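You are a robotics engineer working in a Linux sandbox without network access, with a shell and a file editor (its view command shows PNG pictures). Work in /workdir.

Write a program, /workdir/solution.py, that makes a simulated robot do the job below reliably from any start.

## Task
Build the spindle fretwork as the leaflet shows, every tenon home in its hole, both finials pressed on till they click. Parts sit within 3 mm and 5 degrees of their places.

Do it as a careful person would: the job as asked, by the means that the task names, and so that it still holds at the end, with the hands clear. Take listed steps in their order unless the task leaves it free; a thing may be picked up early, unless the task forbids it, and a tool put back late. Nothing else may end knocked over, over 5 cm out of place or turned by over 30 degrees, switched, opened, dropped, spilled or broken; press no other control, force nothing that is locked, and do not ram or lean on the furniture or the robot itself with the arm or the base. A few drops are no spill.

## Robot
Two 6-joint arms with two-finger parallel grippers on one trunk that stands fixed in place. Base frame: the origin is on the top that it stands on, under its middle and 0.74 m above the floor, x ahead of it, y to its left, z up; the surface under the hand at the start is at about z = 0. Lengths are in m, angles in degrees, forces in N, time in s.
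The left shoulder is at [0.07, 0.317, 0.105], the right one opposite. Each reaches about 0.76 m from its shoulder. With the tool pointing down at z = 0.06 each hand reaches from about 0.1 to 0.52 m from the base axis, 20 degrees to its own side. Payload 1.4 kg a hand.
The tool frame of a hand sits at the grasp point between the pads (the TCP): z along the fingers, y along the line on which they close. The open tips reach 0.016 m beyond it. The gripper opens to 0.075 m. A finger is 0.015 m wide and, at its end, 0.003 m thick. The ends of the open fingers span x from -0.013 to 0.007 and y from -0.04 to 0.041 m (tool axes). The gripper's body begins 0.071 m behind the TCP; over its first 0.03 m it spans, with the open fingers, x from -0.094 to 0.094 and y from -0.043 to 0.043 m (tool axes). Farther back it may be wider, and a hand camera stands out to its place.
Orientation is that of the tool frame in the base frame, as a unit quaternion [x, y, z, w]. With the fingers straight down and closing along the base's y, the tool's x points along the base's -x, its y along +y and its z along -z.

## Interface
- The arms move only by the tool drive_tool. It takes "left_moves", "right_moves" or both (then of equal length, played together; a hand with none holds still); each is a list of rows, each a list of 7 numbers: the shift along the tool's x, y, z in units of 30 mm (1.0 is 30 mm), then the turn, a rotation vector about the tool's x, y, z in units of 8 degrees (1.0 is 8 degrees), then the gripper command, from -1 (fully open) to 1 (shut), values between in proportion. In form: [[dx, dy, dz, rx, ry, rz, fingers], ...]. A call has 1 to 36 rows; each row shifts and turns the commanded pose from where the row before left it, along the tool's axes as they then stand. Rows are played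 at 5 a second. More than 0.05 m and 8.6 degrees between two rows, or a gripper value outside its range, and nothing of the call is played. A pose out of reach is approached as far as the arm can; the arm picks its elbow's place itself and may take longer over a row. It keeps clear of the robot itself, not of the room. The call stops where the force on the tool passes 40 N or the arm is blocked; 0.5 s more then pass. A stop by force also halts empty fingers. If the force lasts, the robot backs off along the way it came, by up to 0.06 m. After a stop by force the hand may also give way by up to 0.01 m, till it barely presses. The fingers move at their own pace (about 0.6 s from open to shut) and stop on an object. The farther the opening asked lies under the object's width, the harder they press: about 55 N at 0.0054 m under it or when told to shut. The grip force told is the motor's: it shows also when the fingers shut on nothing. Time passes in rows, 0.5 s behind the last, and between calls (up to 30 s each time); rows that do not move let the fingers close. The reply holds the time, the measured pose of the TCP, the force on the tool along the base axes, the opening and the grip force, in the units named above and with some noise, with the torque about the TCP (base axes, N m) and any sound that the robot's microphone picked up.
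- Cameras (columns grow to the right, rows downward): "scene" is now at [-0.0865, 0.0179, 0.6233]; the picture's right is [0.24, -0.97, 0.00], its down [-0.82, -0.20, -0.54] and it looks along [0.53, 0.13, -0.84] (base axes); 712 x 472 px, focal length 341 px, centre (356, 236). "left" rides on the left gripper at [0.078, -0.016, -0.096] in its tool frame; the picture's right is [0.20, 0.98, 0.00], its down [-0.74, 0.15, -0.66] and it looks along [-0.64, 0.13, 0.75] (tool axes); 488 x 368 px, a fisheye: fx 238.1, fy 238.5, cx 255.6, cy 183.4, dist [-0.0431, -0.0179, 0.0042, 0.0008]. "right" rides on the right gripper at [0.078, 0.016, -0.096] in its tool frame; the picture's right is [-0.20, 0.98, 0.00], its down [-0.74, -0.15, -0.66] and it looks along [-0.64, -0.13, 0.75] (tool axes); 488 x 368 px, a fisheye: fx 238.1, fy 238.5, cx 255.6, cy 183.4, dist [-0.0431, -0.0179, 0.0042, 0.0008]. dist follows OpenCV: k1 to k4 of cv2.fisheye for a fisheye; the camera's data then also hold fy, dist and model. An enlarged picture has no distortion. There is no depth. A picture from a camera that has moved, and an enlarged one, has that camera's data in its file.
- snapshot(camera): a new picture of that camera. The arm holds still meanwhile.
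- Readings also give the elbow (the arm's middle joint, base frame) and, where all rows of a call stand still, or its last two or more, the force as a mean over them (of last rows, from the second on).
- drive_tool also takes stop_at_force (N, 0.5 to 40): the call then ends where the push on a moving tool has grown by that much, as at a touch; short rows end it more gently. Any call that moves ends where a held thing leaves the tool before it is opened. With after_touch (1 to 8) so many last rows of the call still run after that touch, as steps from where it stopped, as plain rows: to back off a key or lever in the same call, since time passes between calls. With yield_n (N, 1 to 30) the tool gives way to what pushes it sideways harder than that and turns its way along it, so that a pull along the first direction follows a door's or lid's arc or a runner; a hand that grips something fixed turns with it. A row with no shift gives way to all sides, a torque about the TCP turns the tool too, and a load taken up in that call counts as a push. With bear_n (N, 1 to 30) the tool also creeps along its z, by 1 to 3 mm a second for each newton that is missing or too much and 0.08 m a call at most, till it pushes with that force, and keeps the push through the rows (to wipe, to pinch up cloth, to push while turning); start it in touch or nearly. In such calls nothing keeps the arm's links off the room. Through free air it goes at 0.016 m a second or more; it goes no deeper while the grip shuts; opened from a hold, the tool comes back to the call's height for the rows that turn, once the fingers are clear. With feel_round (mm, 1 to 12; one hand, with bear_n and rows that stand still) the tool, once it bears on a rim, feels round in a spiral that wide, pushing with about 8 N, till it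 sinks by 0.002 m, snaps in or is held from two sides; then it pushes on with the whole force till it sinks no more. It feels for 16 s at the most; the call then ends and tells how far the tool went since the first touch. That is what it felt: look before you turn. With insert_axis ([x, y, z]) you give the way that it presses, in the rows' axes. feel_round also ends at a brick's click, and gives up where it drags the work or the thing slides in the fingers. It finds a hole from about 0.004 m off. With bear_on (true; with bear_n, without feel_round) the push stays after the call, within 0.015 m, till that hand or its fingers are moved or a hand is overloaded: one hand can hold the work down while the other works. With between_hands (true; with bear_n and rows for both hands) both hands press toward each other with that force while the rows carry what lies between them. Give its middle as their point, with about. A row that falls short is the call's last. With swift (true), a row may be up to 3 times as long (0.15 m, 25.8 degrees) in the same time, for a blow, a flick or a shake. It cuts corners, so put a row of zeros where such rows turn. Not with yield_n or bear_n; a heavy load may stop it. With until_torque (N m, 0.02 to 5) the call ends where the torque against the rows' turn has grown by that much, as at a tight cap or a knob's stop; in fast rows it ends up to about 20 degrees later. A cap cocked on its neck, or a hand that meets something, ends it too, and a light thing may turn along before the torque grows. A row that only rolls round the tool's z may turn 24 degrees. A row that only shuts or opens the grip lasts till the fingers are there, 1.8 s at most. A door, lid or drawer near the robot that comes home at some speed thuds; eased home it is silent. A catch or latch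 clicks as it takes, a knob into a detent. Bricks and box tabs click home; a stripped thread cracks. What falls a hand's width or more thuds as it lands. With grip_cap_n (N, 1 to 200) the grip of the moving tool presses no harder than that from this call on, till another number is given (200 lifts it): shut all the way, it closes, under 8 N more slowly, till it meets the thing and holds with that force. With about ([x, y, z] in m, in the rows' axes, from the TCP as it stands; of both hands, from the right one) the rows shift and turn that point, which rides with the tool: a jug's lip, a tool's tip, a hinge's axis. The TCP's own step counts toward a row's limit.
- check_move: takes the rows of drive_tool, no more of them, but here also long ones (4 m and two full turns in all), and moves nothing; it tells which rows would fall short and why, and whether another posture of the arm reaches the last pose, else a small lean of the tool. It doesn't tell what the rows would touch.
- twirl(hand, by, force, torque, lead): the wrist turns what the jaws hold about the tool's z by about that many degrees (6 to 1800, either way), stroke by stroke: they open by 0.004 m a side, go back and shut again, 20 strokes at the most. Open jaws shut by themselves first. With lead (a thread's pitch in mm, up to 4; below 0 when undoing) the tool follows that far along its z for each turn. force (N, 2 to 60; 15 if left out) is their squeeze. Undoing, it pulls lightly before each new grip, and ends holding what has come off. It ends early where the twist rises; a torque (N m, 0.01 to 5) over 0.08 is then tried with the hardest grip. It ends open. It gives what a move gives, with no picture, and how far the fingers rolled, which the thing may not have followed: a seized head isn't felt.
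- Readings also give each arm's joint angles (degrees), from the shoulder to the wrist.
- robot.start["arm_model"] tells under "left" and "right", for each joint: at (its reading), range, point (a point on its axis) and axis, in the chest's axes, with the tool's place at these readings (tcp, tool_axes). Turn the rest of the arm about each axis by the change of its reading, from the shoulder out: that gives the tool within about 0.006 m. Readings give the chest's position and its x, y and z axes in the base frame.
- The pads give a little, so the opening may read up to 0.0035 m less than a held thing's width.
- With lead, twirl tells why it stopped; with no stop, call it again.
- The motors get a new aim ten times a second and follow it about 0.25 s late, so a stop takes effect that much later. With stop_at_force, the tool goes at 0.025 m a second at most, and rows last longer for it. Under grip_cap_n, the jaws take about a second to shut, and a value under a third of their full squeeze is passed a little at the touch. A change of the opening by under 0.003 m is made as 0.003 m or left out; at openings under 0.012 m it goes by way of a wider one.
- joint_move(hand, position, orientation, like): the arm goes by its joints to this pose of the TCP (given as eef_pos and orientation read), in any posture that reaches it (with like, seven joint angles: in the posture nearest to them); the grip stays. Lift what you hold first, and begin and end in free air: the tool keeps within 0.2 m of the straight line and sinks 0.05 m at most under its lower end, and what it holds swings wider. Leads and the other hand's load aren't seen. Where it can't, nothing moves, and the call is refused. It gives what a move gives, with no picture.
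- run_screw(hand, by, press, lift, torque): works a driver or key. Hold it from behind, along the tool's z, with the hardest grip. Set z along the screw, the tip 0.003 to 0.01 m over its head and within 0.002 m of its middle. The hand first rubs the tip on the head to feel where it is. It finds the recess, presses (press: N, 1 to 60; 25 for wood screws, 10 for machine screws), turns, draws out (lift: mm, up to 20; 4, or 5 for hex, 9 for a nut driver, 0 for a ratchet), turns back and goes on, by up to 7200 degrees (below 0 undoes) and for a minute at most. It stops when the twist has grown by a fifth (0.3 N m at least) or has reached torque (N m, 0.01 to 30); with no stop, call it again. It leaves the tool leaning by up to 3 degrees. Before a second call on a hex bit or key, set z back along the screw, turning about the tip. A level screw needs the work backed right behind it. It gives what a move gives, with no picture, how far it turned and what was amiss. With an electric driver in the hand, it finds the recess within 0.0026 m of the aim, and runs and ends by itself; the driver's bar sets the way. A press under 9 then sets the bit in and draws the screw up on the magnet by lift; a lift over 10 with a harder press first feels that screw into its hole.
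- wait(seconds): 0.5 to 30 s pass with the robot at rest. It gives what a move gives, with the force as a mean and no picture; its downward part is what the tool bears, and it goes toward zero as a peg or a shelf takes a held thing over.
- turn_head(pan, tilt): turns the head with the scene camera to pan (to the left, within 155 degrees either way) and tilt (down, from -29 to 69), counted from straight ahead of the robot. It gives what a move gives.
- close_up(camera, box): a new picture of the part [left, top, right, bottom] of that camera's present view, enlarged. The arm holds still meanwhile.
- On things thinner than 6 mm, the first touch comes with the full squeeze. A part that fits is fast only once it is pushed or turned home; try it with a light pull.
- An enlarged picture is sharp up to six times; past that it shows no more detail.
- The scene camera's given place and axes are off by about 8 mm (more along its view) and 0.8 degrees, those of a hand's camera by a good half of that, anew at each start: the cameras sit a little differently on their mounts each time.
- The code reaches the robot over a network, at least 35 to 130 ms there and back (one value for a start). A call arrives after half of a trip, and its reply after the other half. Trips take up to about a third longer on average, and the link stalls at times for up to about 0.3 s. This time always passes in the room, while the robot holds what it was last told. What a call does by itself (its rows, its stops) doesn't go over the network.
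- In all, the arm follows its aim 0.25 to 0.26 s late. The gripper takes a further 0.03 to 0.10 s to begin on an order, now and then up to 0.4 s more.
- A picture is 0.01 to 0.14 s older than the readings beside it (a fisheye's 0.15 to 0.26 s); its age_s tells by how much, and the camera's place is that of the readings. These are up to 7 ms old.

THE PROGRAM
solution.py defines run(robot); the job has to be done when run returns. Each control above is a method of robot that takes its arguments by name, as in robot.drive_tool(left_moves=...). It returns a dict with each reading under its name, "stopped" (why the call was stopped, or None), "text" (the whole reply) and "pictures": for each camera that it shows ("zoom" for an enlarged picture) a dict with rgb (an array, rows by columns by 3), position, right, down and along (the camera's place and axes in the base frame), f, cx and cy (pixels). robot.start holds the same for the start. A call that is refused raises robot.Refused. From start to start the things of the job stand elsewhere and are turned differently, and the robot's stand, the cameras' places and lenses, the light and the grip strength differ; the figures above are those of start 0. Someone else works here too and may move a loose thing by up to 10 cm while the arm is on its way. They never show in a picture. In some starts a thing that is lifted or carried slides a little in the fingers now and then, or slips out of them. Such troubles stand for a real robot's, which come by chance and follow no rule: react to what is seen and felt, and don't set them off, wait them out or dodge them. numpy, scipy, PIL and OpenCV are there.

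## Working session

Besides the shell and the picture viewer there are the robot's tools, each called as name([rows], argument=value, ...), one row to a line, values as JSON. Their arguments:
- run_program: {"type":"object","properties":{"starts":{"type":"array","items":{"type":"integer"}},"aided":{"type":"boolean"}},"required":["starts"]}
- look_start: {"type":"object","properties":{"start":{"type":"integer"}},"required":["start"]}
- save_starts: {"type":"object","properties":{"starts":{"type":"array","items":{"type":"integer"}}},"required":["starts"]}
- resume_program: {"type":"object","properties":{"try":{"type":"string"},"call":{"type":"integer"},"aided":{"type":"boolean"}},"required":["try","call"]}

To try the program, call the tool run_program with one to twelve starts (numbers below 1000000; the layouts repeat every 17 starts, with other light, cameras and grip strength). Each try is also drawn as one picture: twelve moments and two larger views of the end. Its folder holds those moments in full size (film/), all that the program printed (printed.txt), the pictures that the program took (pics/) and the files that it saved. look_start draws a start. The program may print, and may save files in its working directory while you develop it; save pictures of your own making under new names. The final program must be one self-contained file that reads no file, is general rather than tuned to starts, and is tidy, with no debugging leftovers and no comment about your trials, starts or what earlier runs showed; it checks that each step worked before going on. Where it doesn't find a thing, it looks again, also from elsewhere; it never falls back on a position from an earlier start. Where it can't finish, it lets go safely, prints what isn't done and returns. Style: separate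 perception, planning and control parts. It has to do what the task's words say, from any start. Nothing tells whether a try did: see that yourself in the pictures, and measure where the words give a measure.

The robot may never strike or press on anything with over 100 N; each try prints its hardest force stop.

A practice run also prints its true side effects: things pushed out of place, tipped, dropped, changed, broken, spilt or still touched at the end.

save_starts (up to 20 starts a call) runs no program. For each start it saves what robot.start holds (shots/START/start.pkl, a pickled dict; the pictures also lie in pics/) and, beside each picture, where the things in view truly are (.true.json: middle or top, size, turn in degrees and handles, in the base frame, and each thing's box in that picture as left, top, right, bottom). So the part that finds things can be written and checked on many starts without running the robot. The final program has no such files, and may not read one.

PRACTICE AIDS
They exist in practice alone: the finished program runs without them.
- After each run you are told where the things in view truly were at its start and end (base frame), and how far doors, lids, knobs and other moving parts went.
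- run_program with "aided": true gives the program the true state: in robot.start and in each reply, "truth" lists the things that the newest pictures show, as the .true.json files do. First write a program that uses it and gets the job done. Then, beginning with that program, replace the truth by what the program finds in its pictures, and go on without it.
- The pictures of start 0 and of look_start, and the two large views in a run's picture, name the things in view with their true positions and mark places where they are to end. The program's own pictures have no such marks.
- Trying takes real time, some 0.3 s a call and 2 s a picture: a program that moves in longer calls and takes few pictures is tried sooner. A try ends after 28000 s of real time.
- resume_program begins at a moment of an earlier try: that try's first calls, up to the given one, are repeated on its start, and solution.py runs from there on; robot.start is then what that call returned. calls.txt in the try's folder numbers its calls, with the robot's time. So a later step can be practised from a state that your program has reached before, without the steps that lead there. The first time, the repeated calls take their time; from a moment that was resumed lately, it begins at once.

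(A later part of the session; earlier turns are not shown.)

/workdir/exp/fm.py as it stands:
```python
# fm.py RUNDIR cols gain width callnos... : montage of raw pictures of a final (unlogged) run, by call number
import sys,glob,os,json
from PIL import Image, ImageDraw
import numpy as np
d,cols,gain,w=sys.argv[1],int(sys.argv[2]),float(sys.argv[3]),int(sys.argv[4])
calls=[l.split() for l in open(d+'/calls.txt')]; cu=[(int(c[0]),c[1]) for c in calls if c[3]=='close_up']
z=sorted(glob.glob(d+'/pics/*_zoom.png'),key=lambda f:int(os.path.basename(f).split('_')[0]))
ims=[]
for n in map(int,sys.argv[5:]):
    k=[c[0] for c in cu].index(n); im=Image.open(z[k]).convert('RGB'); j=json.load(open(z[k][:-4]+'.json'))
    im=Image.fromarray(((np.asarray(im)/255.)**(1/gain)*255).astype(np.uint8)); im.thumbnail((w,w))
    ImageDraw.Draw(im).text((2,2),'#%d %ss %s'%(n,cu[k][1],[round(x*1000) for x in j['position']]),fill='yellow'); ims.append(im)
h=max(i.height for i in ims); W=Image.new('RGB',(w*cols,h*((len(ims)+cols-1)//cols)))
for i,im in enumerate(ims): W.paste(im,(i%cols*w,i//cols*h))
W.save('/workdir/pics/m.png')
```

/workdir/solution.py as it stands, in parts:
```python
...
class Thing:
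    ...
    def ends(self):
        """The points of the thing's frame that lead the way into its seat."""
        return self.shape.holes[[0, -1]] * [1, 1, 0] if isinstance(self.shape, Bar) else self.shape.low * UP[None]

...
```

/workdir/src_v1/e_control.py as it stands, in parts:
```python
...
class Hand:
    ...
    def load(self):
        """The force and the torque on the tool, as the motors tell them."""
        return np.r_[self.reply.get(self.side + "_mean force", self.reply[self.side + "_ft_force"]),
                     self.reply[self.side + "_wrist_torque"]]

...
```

run_program(starts=[94,95,96,97,98,99,100,101,102,103,104,110], aided=false)

```text
start 94: the program ran to its end; ended at 1640 s after 905 calls; force stops 0; side effects: none; picture: runs/040_start94/film.png
truly, at the start (base frame, m): wide bottom rail middle [0.334, 0.309, 0.012], turned -83.0 degrees; dark end post middle [0.322, 0.548, 0.097], turned -94.0 degrees; low collar dowel middle [0.258, 0.04, 0.088], turned -90.0 degrees; turned spindle middle [0.454, 0.539, 0.088], turned -94.0 degrees; high collar dowel middle [0.39, 0.04, 0.088], turned -90.0 degrees; turned spindle middle [0.324, 0.04, 0.088], turned -90.0 degrees; low collar dowel middle [0.257, 0.553, 0.088], turned -94.0 degrees; dark end post middle [0.388, 0.544, 0.097], turned -94.0 degrees; drilled ball middle [0.107, 0.478, 0.013], turned 76.0 degrees; drilled ball middle [0.222, 0.121, 0.013], turned -8.0 degrees; drilled ball middle [0.178, -0.053, 0.013], turned -54.0 degrees; narrow top rail middle [0.46, 0.27, 0.009], turned -88.0 degrees; acorn finial middle [0.211, 0.195, 0.012], turned 33.0 degrees; acorn finial middle [0.452, -0.04, 0.012], turned 93.0 degrees; yellow twenty five amp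 breaker middle [0.38, -0.23, 0.033], turned -90.0 degrees; red twenty amp breaker middle [0.38, -0.175, 0.033], turned -90.0 degrees
truly, at the end (base frame, m): wide bottom rail middle [0.334, 0.309, 0.012], turned -83.0 degrees; dark end post middle [0.351, 0.16, 0.095], turned -163.0 degrees; low collar dowel middle [0.322, 0.408, 0.086], turned -35.0 degrees; turned spindle middle [0.328, 0.359, 0.086], turned -113.0 degrees; high collar dowel middle [0.334, 0.309, 0.086], turned -53.0 degrees; turned spindle middle [0.34, 0.259, 0.086], turned -62.0 degrees; low collar dowel middle [0.345, 0.21, 0.086], turned -158.0 degrees; dark end post middle [0.316, 0.458, 0.095], turned -106.0 degrees; drilled ball middle [0.322, 0.408, 0.067], turned -24.0 degrees; drilled ball middle [0.334, 0.309, 0.109], turned 43.0 degrees; drilled ball middle [0.346, 0.21, 0.067], turned 16.0 degrees; narrow top rail middle [0.334, 0.309, 0.163], turned -83.0 degrees; acorn finial middle [0.316, 0.458, 0.193], turned -146.0 degrees; acorn finial middle [0.351, 0.16, 0.193], turned -121.0 degrees
truly, parts that move: lift crank wheel turns from 0 (shut) to 2880 (open) degrees: -0 at the start, -0 to -0 on the way, -0 at the end
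The fretwork is built.

start 95: the program ran to its end; ended at 1316 s after 741 calls; force stops 0; side effects: none; picture: runs/040_start95/film.png
truly, at the start (base frame, m): wide bottom rail middle [0.346, 0.067, 0.012], turned -95.0 degrees; dark end post middle [0.368, 0.355, 0.097], turned -101.0 degrees; low collar dowel middle [0.289, -0.173, 0.088], turned -95.0 degrees; turned spindle middle [0.497, 0.329, 0.088], turned -101.0 degrees; high collar dowel middle [0.42, -0.185, 0.088], turned -95.0 degrees; turned spindle middle [0.354, -0.179, 0.088], turned -95.0 degrees; low collar dowel middle [0.303, 0.368, 0.088], turned -101.0 degrees; dark end post middle [0.432, 0.342, 0.097], turned -101.0 degrees; drilled ball middle [0.087, 0.134, 0.013], turned -78.0 degrees; drilled ball middle [0.262, 0.175, 0.013], turned 162.0 degrees; drilled ball middle [0.192, 0.108, 0.013], turned -50.0 degrees; narrow top rail middle [0.481, 0.081, 0.009], turned -97.0 degrees; acorn finial middle [0.219, 0.025, 0.012], turned 124.0 degrees; acorn finial middle [0.225, 0.295, 0.012], turned 134.0 degrees; red twenty amp breaker middle [0.38, -0.32, 0.033], turned -90.0 degrees; red twenty amp breaker middle [0.38, -0.375, 0.033], turned -90.0 degrees
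truly, at the end (base frame, m): wide bottom rail middle [0.346, 0.067, 0.012], turned -95.0 degrees; dark end post middle [0.333, -0.083, 0.095], turned -164.0 degrees; low collar dowel middle [0.337, -0.033, 0.086], turned -85.0 degrees; turned spindle middle [0.342, 0.017, 0.086], turned -149.0 degrees; high collar dowel middle [0.346, 0.066, 0.086], turned -54.0 degrees; turned spindle middle [0.35, 0.117, 0.086], turned -65.0 degrees; low collar dowel middle [0.355, 0.166, 0.086], turned -146.0 degrees; dark end post middle [0.359, 0.216, 0.095], turned -125.0 degrees; drilled ball middle [0.356, 0.166, 0.067], turned -10.0 degrees; drilled ball middle [0.346, 0.066, 0.109], turned 145.0 degrees; drilled ball middle [0.337, -0.032, 0.067], turned -73.0 degrees; narrow top rail middle [0.346, 0.067, 0.163], turned -95.0 degrees; acorn finial middle [0.333, -0.083, 0.193], turned -139.0 degrees; acorn finial middle [0.359, 0.216, 0.193], turned 174.0 degrees
truly, parts that move: lift brake lever turns from 0 (shut) to 25 (open) degrees: -0 at the start, -0 to -0 on the way, -0 at the end; lift crank wheel turns from 0 (shut) to 2880 (open) degrees: -0 at the start, -0 to -0 on the way, -0 at the end
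The fretwork is built.

start 96: the program ran to its end; ended at 1244 s after 692 calls; force stops 0; side effects: none; picture: runs/040_start96/film.png
truly, at the start (base frame, m): wide bottom rail middle [0.28, 0.071, 0.012], turned -95.0 degrees; dark end post middle [0.283, 0.364, 0.097], turned -87.0 degrees; low collar dowel middle [0.177, -0.194, 0.088], turned -95.0 degrees; turned spindle middle [0.415, 0.37, 0.088], turned -87.0 degrees; high collar dowel middle [0.308, -0.205, 0.088], turned -95.0 degrees; turned spindle middle [0.242, -0.2, 0.088], turned -95.0 degrees; low collar dowel middle [0.217, 0.36, 0.088], turned -87.0 degrees; dark end post middle [0.349, 0.367, 0.097], turned -87.0 degrees; drilled ball middle [0.419, 0.233, 0.013], turned -158.0 degrees; drilled ball middle [0.118, 0.059, 0.013], turned 26.0 degrees; drilled ball middle [0.196, -0.082, 0.013], turned 86.0 degrees; narrow top rail middle [0.494, 0.086, 0.009], turned -85.0 degrees; acorn finial middle [0.153, 0.165, 0.012], turned -132.0 degrees; acorn finial middle [0.383, 0.159, 0.012], turned -125.0 degrees; red twenty amp breaker middle [0.38, -0.32, 0.033], turned -90.0 degrees; red twenty amp breaker middle [0.38, -0.375, 0.033], turned -90.0 degrees
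truly, at the end (base frame, m): wide bottom rail middle [0.28, 0.071, 0.012], turned -95.0 degrees; dark end post middle [0.292, 0.221, 0.095], turned -125.0 degrees; low collar dowel middle [0.271, -0.028, 0.086], turned -75.0 degrees; turned spindle middle [0.275, 0.021, 0.086], turned -148.0 degrees; high collar dowel middle [0.28, 0.071, 0.086], turned -45.0 degrees; turned spindle middle [0.284, 0.121, 0.086], turned -54.0 degrees; low collar dowel middle [0.288, 0.171, 0.086], turned -143.0 degrees; dark end post middle [0.266, -0.078, 0.095], turned -166.0 degrees; drilled ball middle [0.289, 0.171, 0.067], turned 171.0 degrees; drilled ball middle [0.271, -0.029, 0.067], turned -11.0 degrees; drilled ball middle [0.28, 0.071, 0.109], turned 109.0 degrees; narrow top rail middle [0.28, 0.071, 0.163], turned -95.0 degrees; acorn finial middle [0.266, -0.079, 0.193], turned 122.0 degrees; acorn finial middle [0.292, 0.221, 0.193], turned 136.0 degrees; lift crank wheel middle [0.08, 0.76, 0.277], turned to -0.0 degrees (shut 0.0, open 2880.0); red twenty amp breaker middle [0.265, -0.43, 0.033], turned -90.0 degrees
truly, parts that move: lift crank wheel turns from 0 (shut) to 2880 (open) degrees: -0 at the start, -0 to -0 on the way, -0 at the end
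The fretwork is built.

start 97: the program ran to its end; ended at 1406 s after 763 calls; force stops 0; side effects: none; picture: runs/040_start97/film.png
truly, at the start (base frame, m): wide bottom rail middle [0.349, 0.072, 0.012], turned -93.0 degrees; dark end post middle [0.337, 0.341, 0.097], turned -94.0 degrees; low collar dowel middle [0.19, -0.154, 0.088], turned -90.0 degrees; turned spindle middle [0.469, 0.331, 0.088], turned -94.0 degrees; high collar dowel middle [0.322, -0.154, 0.088], turned -90.0 degrees; turned spindle middle [0.256, -0.154, 0.088], turned -90.0 degrees; low collar dowel middle [0.272, 0.346, 0.088], turned -94.0 degrees; dark end post middle [0.403, 0.336, 0.097], turned -94.0 degrees; drilled ball middle [0.221, 0.154, 0.013], turned -11.0 degrees; drilled ball middle [0.109, 0.167, 0.013], turned 79.0 degrees; drilled ball middle [0.219, -0.006, 0.013], turned -61.0 degrees; narrow top rail middle [0.436, 0.106, 0.009], turned -90.0 degrees; acorn finial middle [0.493, -0.022, 0.012], turned 108.0 degrees; acorn finial middle [0.374, -0.226, 0.012], turned 55.0 degrees; red twenty amp breaker middle [0.38, -0.32, 0.033], turned -90.0 degrees; red twenty amp breaker middle [0.38, -0.375, 0.033], turned -90.0 degrees
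truly, at the end (base frame, m): wide bottom rail middle [0.348, 0.072, 0.012], turned -93.0 degrees; dark end post middle [0.355, 0.222, 0.095], turned -108.0 degrees; low collar dowel middle [0.353, 0.172, 0.086], turned -33.0 degrees; turned spindle middle [0.346, 0.022, 0.086], turned -138.0 degrees; high collar dowel middle [0.348, 0.072, 0.086], turned -53.0 degrees; turned spindle middle [0.351, 0.122, 0.086], turned -61.0 degrees; low collar dowel middle [0.344, -0.028, 0.086], turned -137.0 degrees; dark end post middle [0.341, -0.078, 0.095], turned -172.0 degrees; drilled ball middle [0.344, -0.028, 0.067], turned -33.0 degrees; drilled ball middle [0.353, 0.172, 0.067], turned 87.0 degrees; drilled ball middle [0.348, 0.072, 0.109], turned -32.0 degrees; narrow top rail middle [0.348, 0.072, 0.163], turned -93.0 degrees; acorn finial middle [0.355, 0.222, 0.193], turned 159.0 degrees; acorn finial middle [0.341, -0.078, 0.193], turned -143.0 degrees; lift crank wheel middle [0.08, 0.76, 0.277], turned to -0.0 degrees (shut 0.0, open 2880.0); red twenty amp breaker middle [0.265, -0.43, 0.033], turned -90.0 degrees
truly, parts that move: lift crank wheel turns from 0 (shut) to 2880 (open) degrees: -0 at the start, -0 to -0 on the way, -0 at the end
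The fretwork is built.

start 98: the program ran to its end; ended at 1521 s after 810 calls; force stops 0; side effects: none; picture: runs/040_start98/film.png
truly, at the start (base frame, m): wide bottom rail middle [0.309, 0.116, 0.012], turned -93.0 degrees; dark end post middle [0.421, 0.357, 0.097], turned -93.0 degrees; low collar dowel middle [0.242, -0.175, 0.088], turned -90.0 degrees; turned spindle middle [0.553, 0.35, 0.088], turned -93.0 degrees; high collar dowel middle [0.374, -0.176, 0.088], turned -90.0 degrees; turned spindle middle [0.308, -0.176, 0.088], turned -90.0 degrees; low collar dowel middle [0.355, 0.361, 0.088], turned -93.0 degrees; dark end post middle [0.487, 0.354, 0.097], turned -93.0 degrees; drilled ball middle [0.207, 0.173, 0.013], turned -76.0 degrees; drilled ball middle [0.128, 0.226, 0.013], turned 104.0 degrees; drilled ball middle [0.198, 0.094, 0.013], turned -7.0 degrees; narrow top rail middle [0.49, 0.108, 0.009], turned -96.0 degrees; acorn finial middle [0.407, -0.068, 0.012], turned -78.0 degrees; acorn finial middle [0.241, -0.109, 0.012], turned 15.0 degrees; red twenty amp breaker middle [0.38, -0.32, 0.033], turned -90.0 degrees; red twenty amp breaker middle [0.38, -0.375, 0.033], turned -90.0 degrees
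truly, at the end (base frame, m): wide bottom rail middle [0.309, 0.116, 0.012], turned -93.0 degrees; dark end post middle [0.301, -0.035, 0.095], turned -162.0 degrees; low collar dowel middle [0.314, 0.216, 0.086], turned -41.0 degrees; turned spindle middle [0.306, 0.066, 0.086], turned -145.0 degrees; high collar dowel middle [0.308, 0.116, 0.086], turned -43.0 degrees; turned spindle middle [0.311, 0.166, 0.086], turned -63.0 degrees; low collar dowel middle [0.304, 0.016, 0.086], turned -161.0 degrees; dark end post middle [0.316, 0.266, 0.095], turned -103.0 degrees; drilled ball middle [0.308, 0.116, 0.109], turned -79.0 degrees; drilled ball middle [0.314, 0.216, 0.067], turned 82.0 degrees; drilled ball middle [0.304, 0.016, 0.067], turned -43.0 degrees; narrow top rail middle [0.308, 0.116, 0.163], turned -93.0 degrees; acorn finial middle [0.301, -0.035, 0.193], turned -133.0 degrees; acorn finial middle [0.316, 0.266, 0.193], turned 138.0 degrees; lift crank wheel middle [0.08, 0.76, 0.277], turned to -0.0 degrees (shut 0.0, open 2880.0)
truly, parts that move: lift crank wheel turns from 0 (shut) to 2880 (open) degrees: -0 at the start, -0 to -0 on the way, -0 at the end; lift brake lever turns from 0 (shut) to 25 (open) degrees: -0 at the start, -0 to -0 on the way, -0 at the end
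Setback: the ball is not where it was.
Setback: the finial is not in its place.
The fretwork is built.

start 99: the program ran to its end; ended at 1212 s after 665 calls; force stops 0; side effects: none; picture: runs/040_start99/film.png
truly, at the start (base frame, m): wide bottom rail middle [0.337, 0.111, 0.012], turned -89.0 degrees; dark end post middle [0.379, 0.354, 0.097], turned -94.0 degrees; low collar dowel middle [0.236, -0.15, 0.088], turned -90.0 degrees; turned spindle middle [0.51, 0.346, 0.088], turned -94.0 degrees; high collar dowel middle [0.368, -0.149, 0.088], turned -90.0 degrees; turned spindle middle [0.302, -0.15, 0.088], turned -90.0 degrees; low collar dowel middle [0.313, 0.359, 0.088], turned -94.0 degrees; dark end post middle [0.444, 0.35, 0.097], turned -94.0 degrees; drilled ball middle [0.232, 0.363, 0.013], turned -89.0 degrees; drilled ball middle [0.206, 0.061, 0.013], turned 66.0 degrees; drilled ball middle [0.24, 0.238, 0.013], turned 30.0 degrees; narrow top rail middle [0.472, 0.103, 0.009], turned -84.0 degrees; acorn finial middle [0.123, 0.151, 0.012], turned -48.0 degrees; acorn finial middle [0.482, -0.256, 0.012], turned 54.0 degrees; red twenty amp breaker middle [0.38, -0.32, 0.033], turned -90.0 degrees; red twenty amp breaker middle [0.38, -0.375, 0.033], turned -90.0 degrees
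truly, at the end (base frame, m): wide bottom rail middle [0.337, 0.111, 0.012], turned -89.0 degrees; dark end post middle [0.339, -0.039, 0.095], turned -159.0 degrees; low collar dowel middle [0.335, 0.211, 0.086], turned -38.0 degrees; turned spindle middle [0.337, 0.061, 0.086], turned -142.0 degrees; high collar dowel middle [0.336, 0.112, 0.086], turned -72.0 degrees; turned spindle middle [0.336, 0.162, 0.086], turned -58.0 degrees; low collar dowel middle [0.338, 0.012, 0.086], turned -149.0 degrees; dark end post middle [0.334, 0.261, 0.095], turned -109.0 degrees; drilled ball middle [0.335, 0.211, 0.067], turned 171.0 degrees; drilled ball middle [0.339, 0.011, 0.067], turned 59.0 degrees; drilled ball middle [0.337, 0.112, 0.109], turned -10.0 degrees; narrow top rail middle [0.337, 0.112, 0.163], turned -89.0 degrees; acorn finial middle [0.339, -0.039, 0.193], turned 131.0 degrees; acorn finial middle [0.334, 0.261, 0.193], turned -138.0 degrees; lift crank wheel middle [0.08, 0.76, 0.277], turned to -0.0 degrees (shut 0.0, open 2880.0)
truly, parts that move: lift crank wheel turns from 0 (shut) to 2880 (open) degrees: -0 at the start, -0 to -0 on the way, -0 at the end; lift brake lever turns from 0 (shut) to 25 (open) degrees: -0 at the start, -0 to -0 on the way, -0 at the end
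The fretwork is built.

start 100: the program ran to its end; ended at 1313 s after 769 calls; force stops 0; side effects: none; picture: runs/040_start100/film.png
truly, at the start (base frame, m): wide bottom rail middle [0.281, 0.192, 0.012], turned -91.0 degrees; dark end post middle [0.195, 0.472, 0.097], turned -91.0 degrees; low collar dowel middle [0.228, -0.066, 0.088], turned -89.0 degrees; turned spindle middle [0.327, 0.47, 0.088], turned -91.0 degrees; high collar dowel middle [0.36, -0.062, 0.088], turned -89.0 degrees; turned spindle middle [0.294, -0.064, 0.088], turned -89.0 degrees; low collar dowel middle [0.129, 0.473, 0.088], turned -91.0 degrees; dark end post middle [0.261, 0.471, 0.097], turned -91.0 degrees; drilled ball middle [0.137, 0.106, 0.013], turned 92.0 degrees; drilled ball middle [0.361, 0.27, 0.013], turned 145.0 degrees; drilled ball middle [0.136, 0.159, 0.013], turned -11.0 degrees; narrow top rail middle [0.455, 0.195, 0.009], turned 95.0 degrees; acorn finial middle [0.414, 0.464, 0.012], turned 149.0 degrees; acorn finial middle [0.141, 0.254, 0.012], turned 134.0 degrees; brass ground bar middle [0.415, -0.28, 0.008], turned -90.0 degrees; red twenty amp breaker middle [0.33, -0.275, 0.033], turned -90.0 degrees
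truly, at the end (base frame, m): wide bottom rail middle [0.278, 0.198, 0.012], turned -92.0 degrees; dark end post middle [0.282, 0.349, 0.095], turned -136.0 degrees; low collar dowel middle [0.274, 0.099, 0.086], turned -76.0 degrees; turned spindle middle [0.276, 0.148, 0.086], turned -163.0 degrees; high collar dowel middle [0.277, 0.198, 0.086], turned -78.0 degrees; turned spindle middle [0.279, 0.248, 0.086], turned -50.0 degrees; low collar dowel middle [0.28, 0.298, 0.086], turned -110.0 degrees; dark end post middle [0.273, 0.048, 0.095], turned 175.0 degrees; drilled ball middle [0.274, 0.098, 0.067], turned 61.0 degrees; drilled ball middle [0.277, 0.198, 0.109], turned 67.0 degrees; drilled ball middle [0.28, 0.298, 0.067], turned 17.0 degrees; narrow top rail middle [0.277, 0.198, 0.163], turned 88.0 degrees; acorn finial middle [0.282, 0.349, 0.193], turned -102.0 degrees; acorn finial middle [0.273, 0.048, 0.193], turned 135.0 degrees; lift crank wheel middle [0.03, 0.86, 0.277], turned to -0.0 degrees (shut 0.0, open 2880.0); drilled offcut middle [0.228, 0.472, 0.013], turned -91.0 degrees
truly, parts that move: lift crank wheel turns from 0 (shut) to 2880 (open) degrees: -0 at the start, -0 to -0 on the way, -0 at the end
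Setback: the ball is not where it was.
The fretwork is built.

start 101: the program ran to its end; ended at 1252 s after 723 calls; force stops 0; side effects: none; picture: runs/040_start101/film.png
truly, at the start (base frame, m): wide bottom rail middle [0.27, 0.187, 0.012], turned -89.0 degrees; dark end post middle [0.253, 0.461, 0.097], turned -93.0 degrees; low collar dowel middle [0.246, -0.075, 0.088], turned -92.0 degrees; turned spindle middle [0.384, 0.454, 0.088], turned -93.0 degrees; high collar dowel middle [0.378, -0.079, 0.088], turned -92.0 degrees; turned spindle middle [0.312, -0.077, 0.088], turned -92.0 degrees; low collar dowel middle [0.187, 0.464, 0.088], turned -93.0 degrees; dark end post middle [0.319, 0.457, 0.097], turned -93.0 degrees; drilled ball middle [0.187, 0.365, 0.013], turned -92.0 degrees; drilled ball middle [0.117, 0.112, 0.013], turned 135.0 degrees; drilled ball middle [0.187, 0.252, 0.013], turned 144.0 degrees; narrow top rail middle [0.417, 0.16, 0.009], turned 92.0 degrees; acorn finial middle [0.126, 0.17, 0.012], turned -141.0 degrees; acorn finial middle [0.191, 0.013, 0.012], turned 139.0 degrees; brass ground bar middle [0.415, -0.28, 0.008], turned -90.0 degrees; red twenty amp breaker middle [0.33, -0.275, 0.033], turned -90.0 degrees
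truly, at the end (base frame, m): wide bottom rail middle [0.27, 0.187, 0.012], turned -89.0 degrees; dark end post middle [0.267, 0.337, 0.095], turned -119.0 degrees; low collar dowel middle [0.268, 0.287, 0.086], turned -16.0 degrees; turned spindle middle [0.271, 0.136, 0.086], turned -162.0 degrees; high collar dowel middle [0.27, 0.187, 0.086], turned -79.0 degrees; turned spindle middle [0.269, 0.237, 0.086], turned -65.0 degrees; low collar dowel middle [0.272, 0.087, 0.086], turned -169.0 degrees; dark end post middle [0.273, 0.037, 0.095], turned -169.0 degrees; drilled ball middle [0.273, 0.086, 0.067], turned 140.0 degrees; drilled ball middle [0.27, 0.186, 0.109], turned -140.0 degrees; drilled ball middle [0.268, 0.287, 0.067], turned -137.0 degrees; narrow top rail middle [0.27, 0.187, 0.163], turned 91.0 degrees; acorn finial middle [0.273, 0.037, 0.193], turned 154.0 degrees; acorn finial middle [0.267, 0.337, 0.193], turned -81.0 degrees; lift crank wheel middle [0.03, 0.86, 0.277], turned to -0.0 degrees (shut 0.0, open 2880.0); subpanel enclosure middle [0.245, -0.54, 0.033], turned -90.0 degrees
truly, parts that move: lift crank wheel turns from 0 (shut) to 2880 (open) degrees: -0 at the start, -0 to -0 on the way, -0 at the end
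Setback: the finial is not where it was.
The fretwork is built.

start 102: the program ran to its end; ended at 1147 s after 650 calls; force stops 0; side effects: none; picture: runs/040_start102/film.png
truly, at the start (base frame, m): wide bottom rail middle [0.311, 0.213, 0.012], turned -89.0 degrees; dark end post middle [0.305, 0.436, 0.097], turned -91.0 degrees; low collar dowel middle [0.186, -0.058, 0.088], turned -87.0 degrees; turned spindle middle [0.437, 0.434, 0.088], turned -91.0 degrees; high collar dowel middle [0.318, -0.051, 0.088], turned -87.0 degrees; turned spindle middle [0.252, -0.055, 0.088], turned -87.0 degrees; low collar dowel middle [0.24, 0.437, 0.088], turned -91.0 degrees; dark end post middle [0.371, 0.435, 0.097], turned -91.0 degrees; drilled ball middle [0.473, 0.51, 0.013], turned 109.0 degrees; drilled ball middle [0.324, -0.166, 0.013], turned 67.0 degrees; drilled ball middle [0.162, 0.085, 0.013], turned 66.0 degrees; narrow top rail middle [0.465, 0.184, 0.009], turned -84.0 degrees; acorn finial middle [0.207, 0.026, 0.012], turned 179.0 degrees; acorn finial middle [0.397, 0.111, 0.012], turned 74.0 degrees; red twenty amp breaker middle [0.38, -0.275, 0.033], turned -90.0 degrees; yellow twenty five amp breaker middle [0.38, -0.33, 0.033], turned -90.0 degrees
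truly, at the end (base frame, m): wide bottom rail middle [0.311, 0.213, 0.012], turned -89.0 degrees; dark end post middle [0.309, 0.363, 0.095], turned -109.0 degrees; low collar dowel middle [0.309, 0.312, 0.086], turned -18.0 degrees; turned spindle middle [0.31, 0.262, 0.086], turned -117.0 degrees; high collar dowel middle [0.311, 0.213, 0.086], turned -57.0 degrees; turned spindle middle [0.312, 0.163, 0.086], turned -59.0 degrees; low collar dowel middle [0.312, 0.112, 0.086], turned -159.0 degrees; dark end post middle [0.313, 0.063, 0.095], turned -159.0 degrees; drilled ball middle [0.311, 0.212, 0.109], turned 68.0 degrees; drilled ball middle [0.308, 0.312, 0.067], turned 117.0 degrees; drilled ball middle [0.313, 0.113, 0.067], turned 87.0 degrees; narrow top rail middle [0.311, 0.212, 0.163], turned -89.0 degrees; acorn finial middle [0.309, 0.363, 0.193], turned -158.0 degrees; acorn finial middle [0.313, 0.062, 0.193], turned 139.0 degrees; lift crank wheel middle [0.08, 0.86, 0.277], turned to -0.0 degrees (shut 0.0, open 2880.0)
truly, parts that move: lift crank wheel turns from 0 (shut) to 2880 (open) degrees: -0 at the start, -0 to -0 on the way, -0 at the end
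The fretwork is built.

start 103: the program ran to its end; ended at 1229 s after 697 calls; force stops 0; side effects: none; picture: runs/040_start103/film.png
truly, at the start (base frame, m): wide bottom rail middle [0.282, 0.098, 0.012], turned -87.0 degrees; dark end post middle [0.35, 0.337, 0.097], turned -88.0 degrees; low collar dowel middle [0.279, -0.145, 0.088], turned -94.0 degrees; turned spindle middle [0.482, 0.342, 0.088], turned -88.0 degrees; high collar dowel middle [0.411, -0.155, 0.088], turned -94.0 degrees; turned spindle middle [0.345, -0.15, 0.088], turned -94.0 degrees; low collar dowel middle [0.284, 0.335, 0.088], turned -88.0 degrees; dark end post middle [0.416, 0.34, 0.097], turned -88.0 degrees; drilled ball middle [0.156, 0.064, 0.013], turned 77.0 degrees; drilled ball middle [0.472, 0.246, 0.013], turned -115.0 degrees; drilled ball middle [0.28, -0.228, 0.013], turned -144.0 degrees; narrow top rail middle [0.391, 0.086, 0.009], turned -83.0 degrees; acorn finial middle [0.111, 0.128, 0.012], turned 60.0 degrees; acorn finial middle [0.171, -0.005, 0.012], turned 173.0 degrees; red twenty amp breaker middle [0.38, -0.32, 0.033], turned -90.0 degrees; red twenty amp breaker middle [0.38, -0.375, 0.033], turned -90.0 degrees
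truly, at the end (base frame, m): wide bottom rail middle [0.282, 0.098, 0.012], turned -87.0 degrees; dark end post middle [0.29, -0.052, 0.095], turned -157.0 degrees; low collar dowel middle [0.287, -0.002, 0.086], turned -79.0 degrees; turned spindle middle [0.285, 0.048, 0.086], turned -137.0 degrees; high collar dowel middle [0.283, 0.098, 0.086], turned -55.0 degrees; turned spindle middle [0.28, 0.148, 0.086], turned -56.0 degrees; low collar dowel middle [0.278, 0.198, 0.086], turned -119.0 degrees; dark end post middle [0.276, 0.248, 0.095], turned -118.0 degrees; drilled ball middle [0.283, 0.098, 0.109], turned 63.0 degrees; drilled ball middle [0.278, 0.198, 0.067], turned -153.0 degrees; drilled ball middle [0.287, -0.002, 0.067], turned -107.0 degrees; narrow top rail middle [0.283, 0.098, 0.163], turned -87.0 degrees; acorn finial middle [0.29, -0.052, 0.193], turned 125.0 degrees; acorn finial middle [0.276, 0.248, 0.193], turned -106.0 degrees; lift crank wheel middle [0.08, 0.76, 0.277], turned to -0.0 degrees (shut 0.0, open 2880.0); red twenty amp breaker middle [0.265, -0.43, 0.033], turned -90.0 degrees
truly, parts that move: lift crank wheel turns from 0 (shut) to 2880 (open) degrees: -0 at the start, -0 to -0 on the way, -0 at the end
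The fretwork is built.

start 104: the program ran to its end; ended at 1627 s after 941 calls; force stops 1, the hardest at 45 N; side effects: none; picture: runs/040_start104/film.png
truly, at the start (base frame, m): wide bottom rail middle [0.359, 0.188, 0.012], turned -87.0 degrees; dark end post middle [0.335, 0.436, 0.097], turned -86.0 degrees; low collar dowel middle [0.334, -0.055, 0.088], turned -104.0 degrees; turned spindle middle [0.467, 0.445, 0.088], turned -86.0 degrees; high collar dowel middle [0.462, -0.087, 0.088], turned -104.0 degrees; turned spindle middle [0.398, -0.071, 0.088], turned -104.0 degrees; low collar dowel middle [0.269, 0.432, 0.088], turned -86.0 degrees; dark end post middle [0.401, 0.441, 0.097], turned -86.0 degrees; drilled ball middle [0.364, 0.512, 0.013], turned -178.0 degrees; drilled ball middle [0.223, 0.097, 0.013], turned 104.0 degrees; drilled ball middle [0.171, 0.133, 0.013], turned -15.0 degrees; narrow top rail middle [0.485, 0.183, 0.009], turned -86.0 degrees; acorn finial middle [0.143, 0.244, 0.012], turned -4.0 degrees; acorn finial middle [0.249, 0.218, 0.012], turned 18.0 degrees; red twenty amp breaker middle [0.38, -0.275, 0.033], turned -90.0 degrees; yellow twenty five amp breaker middle [0.38, -0.33, 0.033], turned -90.0 degrees
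truly, at the end (base frame, m): wide bottom rail middle [0.359, 0.188, 0.012], turned -87.0 degrees; dark end post middle [0.367, 0.038, 0.095], turned -146.0 degrees; low collar dowel middle [0.354, 0.288, 0.086], turned -50.0 degrees; turned spindle middle [0.361, 0.138, 0.086], turned -135.0 degrees; high collar dowel middle [0.36, 0.188, 0.086], turned -77.0 degrees; turned spindle middle [0.357, 0.238, 0.086], turned -66.0 degrees; low collar dowel middle [0.365, 0.088, 0.086], turned -149.0 degrees; dark end post middle [0.351, 0.338, 0.095], turned -97.0 degrees; drilled ball middle [0.354, 0.288, 0.067], turned 49.0 degrees; drilled ball middle [0.365, 0.088, 0.067], turned 94.0 degrees; drilled ball middle [0.36, 0.188, 0.109], turned 48.0 degrees; narrow top rail middle [0.359, 0.188, 0.163], turned -87.0 degrees; acorn finial middle [0.367, 0.038, 0.193], turned 126.0 degrees; acorn finial middle [0.351, 0.338, 0.193], turned -149.0 degrees; lift crank wheel middle [0.08, 0.86, 0.277], turned to -0.0 degrees (shut 0.0, open 2880.0)
truly, parts that move: lift crank wheel turns from 0 (shut) to 2880 (open) degrees: -0 at the start, -0 to -0 on the way, -0 at the end
Setback: the left arm was stopped: stopped in row 13 (left hand): the held thing left the tool; the commanded pose is now the measured one.
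Setback: the left arm was stopped: stopped in row 6 (left hand): the force on the tool passed its limit at 45 N (the readings are from after the stop); the commanded pose is now the measured one.
The fretwork is built.

start 110: the program ran to its end; ended at 1354 s after 747 calls; force stops 0; side effects: none; picture: runs/040_start110/film.png
truly, at the start (base frame, m): wide bottom rail middle [0.309, 0.097, 0.012], turned -107.0 degrees; dark end post middle [0.284, 0.346, 0.097], turned -89.0 degrees; low collar dowel middle [0.287, -0.144, 0.088], turned -87.0 degrees; turned spindle middle [0.416, 0.347, 0.088], turned -89.0 degrees; high collar dowel middle [0.418, -0.138, 0.088], turned -87.0 degrees; turned spindle middle [0.353, -0.141, 0.088], turned -87.0 degrees; low collar dowel middle [0.218, 0.345, 0.088], turned -89.0 degrees; dark end post middle [0.35, 0.346, 0.097], turned -89.0 degrees; drilled ball middle [0.162, -0.02, 0.013], turned 78.0 degrees; drilled ball middle [0.532, 0.093, 0.013], turned -85.0 degrees; drilled ball middle [0.533, 0.029, 0.013], turned 53.0 degrees; narrow top rail middle [0.448, 0.119, 0.009], turned -84.0 degrees; acorn finial middle [0.155, 0.231, 0.012], turned -42.0 degrees; acorn finial middle [0.14, -0.075, 0.012], turned -149.0 degrees; red twenty amp breaker middle [0.38, -0.32, 0.033], turned -90.0 degrees; red twenty amp breaker middle [0.38, -0.375, 0.033], turned -90.0 degrees
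truly, at the end (base frame, m): wide bottom rail middle [0.309, 0.097, 0.012], turned -107.0 degrees; dark end post middle [0.354, 0.24, 0.095], turned -118.0 degrees; low collar dowel middle [0.339, 0.192, 0.086], turned -35.0 degrees; turned spindle middle [0.294, 0.049, 0.086], turned -150.0 degrees; high collar dowel middle [0.309, 0.097, 0.086], turned -47.0 degrees; turned spindle middle [0.325, 0.145, 0.086], turned -46.0 degrees; low collar dowel middle [0.279, 0.001, 0.086], turned -149.0 degrees; dark end post middle [0.265, -0.046, 0.095], turned -158.0 degrees; drilled ball middle [0.28, 0.001, 0.067], turned 51.0 degrees; drilled ball middle [0.309, 0.097, 0.109], turned -62.0 degrees; drilled ball middle [0.339, 0.193, 0.067], turned 43.0 degrees; narrow top rail middle [0.309, 0.098, 0.163], turned -107.0 degrees; acorn finial middle [0.354, 0.24, 0.193], turned -118.0 degrees; acorn finial middle [0.265, -0.046, 0.193], turned 132.0 degrees; lift crank wheel middle [0.08, 0.76, 0.277], turned to -0.0 degrees (shut 0.0, open 2880.0); red twenty amp breaker middle [0.265, -0.43, 0.033], turned -90.0 degrees
truly, parts that move: lift crank wheel turns from 0 (shut) to 2880 (open) degrees: -0 at the start, -0 to -0 on the way, -0 at the end; lift brake lever turns from 0 (shut) to 25 (open) degrees: -0 at the start, -0 to -0 on the way, -0 at the end
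Setback: the finial is not where it was.
The fretwork is built.
```

```bash
cd /workdir; cmp solution.py runs/040_start104/solution.py && echo same; python3 - <<'E'
from PIL import Image, ImageDraw
import glob
S=[94,95,96,97,98,99,100,101,102,103,104,110]
W=Image.new('RGB',(4*400,3*280))
for i,s in enumerate(S):
    f=sorted(glob.glob('/workdir/runs/040_start%d/film/*.png'%s))[-1]; im=Image.open(f).convert('RGB'); w,h=im.size
    im=im.crop((int(w*.18),int(h*.12),int(w*.85),int(h*.82))).resize((400,280)); im=im.point(lambda v:int(255*(v/255)**.75)); ImageDraw.Draw(im).text((3,3),str(s),fill='yellow'); W.paste(im,(i%4*400,i//4*280))
W.save('/workdir/pics/ends.png')
E
for s in 104 98; do python3 - $s <<'E'
import sys,glob,os,json
d='/workdir/runs/040_start'+sys.argv[1]
calls=[l.split() for l in open(d+'/calls.txt')]; cu=[int(c[0]) for c in calls if c[3]=='close_up']
z=sorted(glob.glob(d+'/pics/*_zoom.png'),key=lambda f:int(os.path.basename(f).split('_')[0]))
sc=[n for n,f in zip(cu,z) if json.load(open(f[:-4]+'.json'))['position'][2]>.55]
runs=[]
for n in sc:
    if runs and n-runs[-1][1]<=1: runs[-1][1]=n
    else: runs.append([n,n])
print(sys.argv[1],[r for r in runs if r[1]-r[0]>=4], 'pics before:',[[c for c in cu if c<r[0]][-3:] for r in runs if r[1]-r[0]>=4])
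E
done
```

```text
same
104 [[5, 17], [729, 738], [748, 753]] pics before: [[], [718, 720, 724], [738, 741, 743]]
98 [[5, 17], [480, 490]] pics before: [[], [470, 475, 477]]
```

```bash
cd /workdir && cat src/[a-z]*.py | cmp - solution.py && echo same && wc -l solution.py && python3 -m py_compile solution.py && ls pics/ends.png && ls runs | tail -15 && grep -n "open(\|pickle\|truth\|imwrite\|np.save\|np.load" solution.py | head
```

```text
same
2688 solution.py
pics/ends.png
039_start3
039_start64
039_start93
040_start100
040_start101
040_start102
040_start103
040_start104
040_start110
040_start94
040_start95
040_start96
040_start97
040_start98
040_start99
```

View /workdir/pics/ends.png

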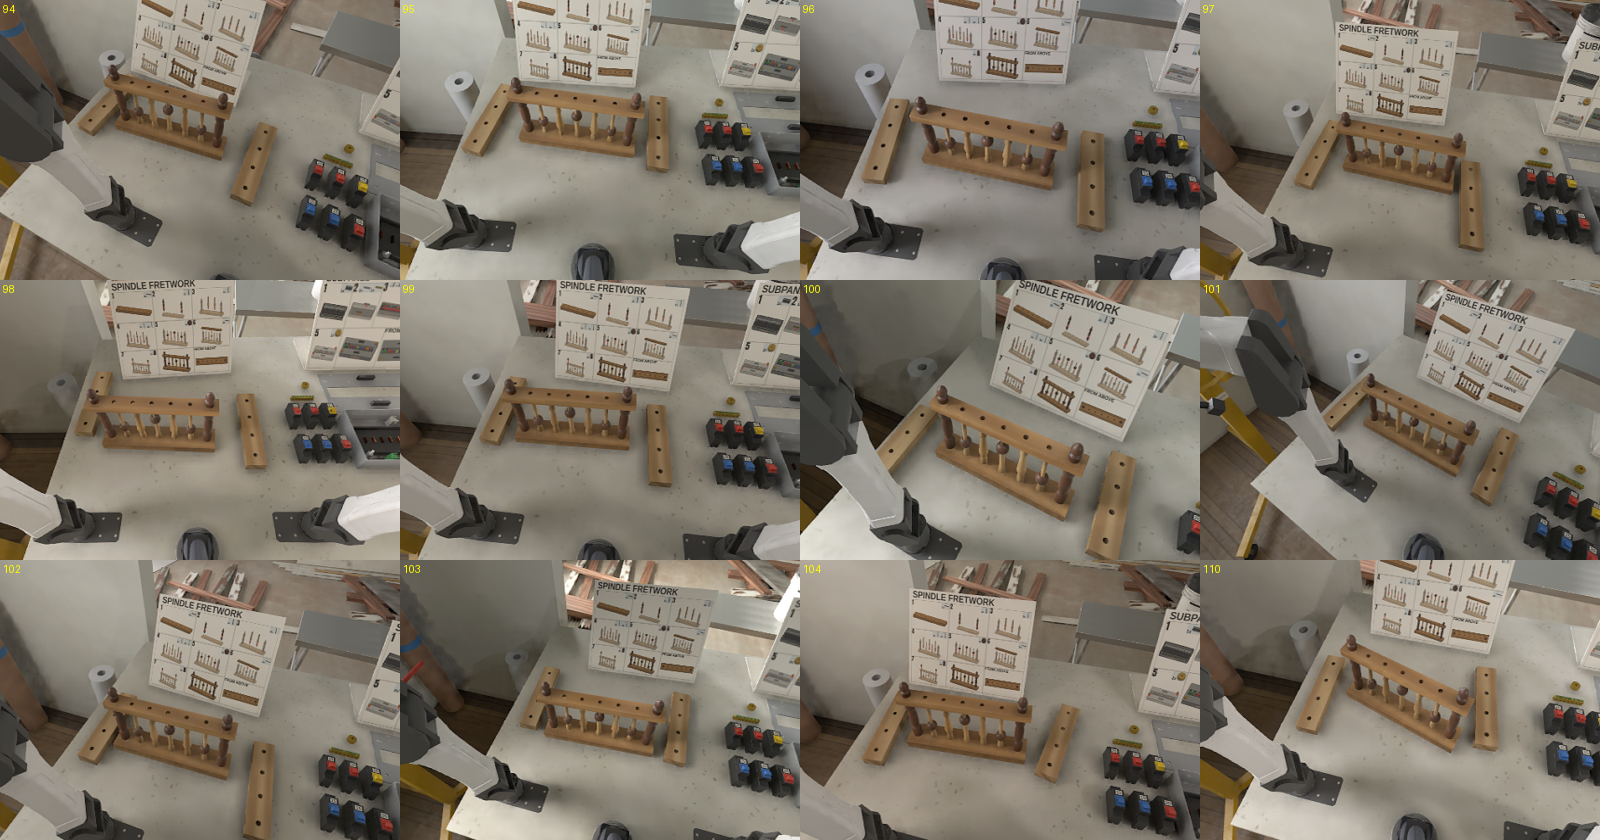

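```bash
cd /workdir && ls runs/040_start104 | head -20; echo; cat runs/040_start104/printed.txt | tail -30; echo ----; sed -n '712,752p' runs/040_start104/calls.txt | cut -c1-220; echo ---- 100; cat runs/040_start100/printed.txt | tail -20; ls runs/040_start100; python3 exp/fm.py runs/040_start104 3 1.2 520 718 720 724 738 741 743; ls -la pics/m.png
```

```text
calls.txt
film
film.png
pics
printed.txt
solution.py

Setback: the left arm was stopped: stopped in row 13 (left hand): the held thing left the tool; the commanded pose is now the measured one.
Setback: the left arm was stopped: stopped in row 6 (left hand): the force on the tool passed its limit at 45 N (the readings are from after the stop); the commanded pose is now the measured one.
The fretwork is built.
----
712 1158.9 s drive_tool
713 1161.2 s drive_tool
714 1162.6 s drive_tool
715 1164.4 s drive_tool
716 1164.5 s close_up
717 1174.7 s drive_tool
718 1174.7 s close_up
719 1176.4 s drive_tool
720 1176.5 s close_up
721 1178.2 s drive_tool
722 1179.5 s drive_tool
723 1180.7 s drive_tool
724 1180.8 s close_up
725 1184.0 s drive_tool
726 1185.6 s drive_tool
727 1195.3 s drive_tool
728 1198.7 s drive_tool
729 1198.8 s close_up
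730 1198.9 s close_up
731 1199.0 s close_up
732 1199.1 s close_up
733 1200.0 s close_up
734 1200.7 s close_up
735 1204.7 s close_up
736 1208.0 s close_up
737 1211.5 s close_up
738 1215.0 s close_up
739 1234.8 s drive_tool
740 1237.0 s drive_tool
741 1237.1 s close_up
742 1238.8 s drive_tool
743 1238.8 s close_up
744 1241.2 s drive_tool
745 1243.0 s drive_tool
746 1254.2 s drive_tool
747 1257.8 s drive_tool
748 1257.9 s close_up
749 1258.0 s close_up
750 1258.1 s close_up
751 1258.3 s close_up
752 1258.4 s close_up
---- 100
Setback: the ball is not where it was.
The fretwork is built.
calls.txt
film
film.png
pics
printed.txt
solution.py
-rw-r--r-- 1 agent agent 1474430 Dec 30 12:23 pics/m.png
```

View /workdir/start0/pics/000_scene.png

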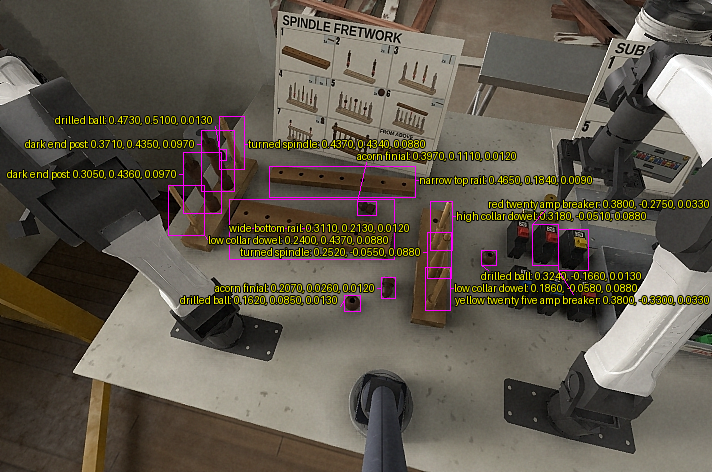

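View /workdir/pics/m.png

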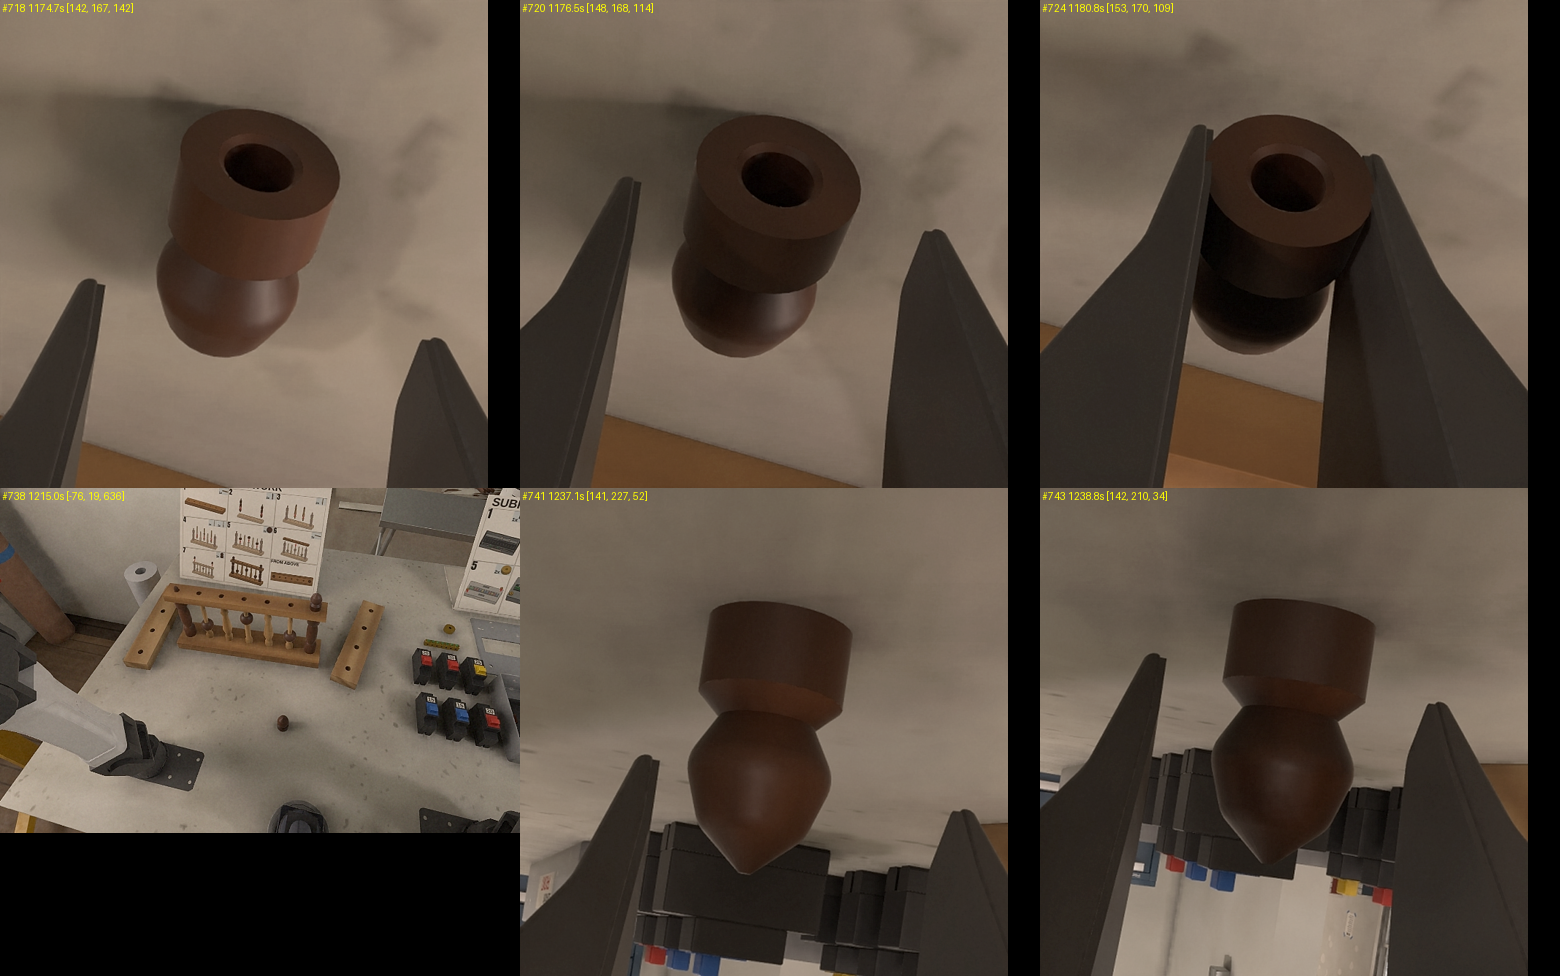

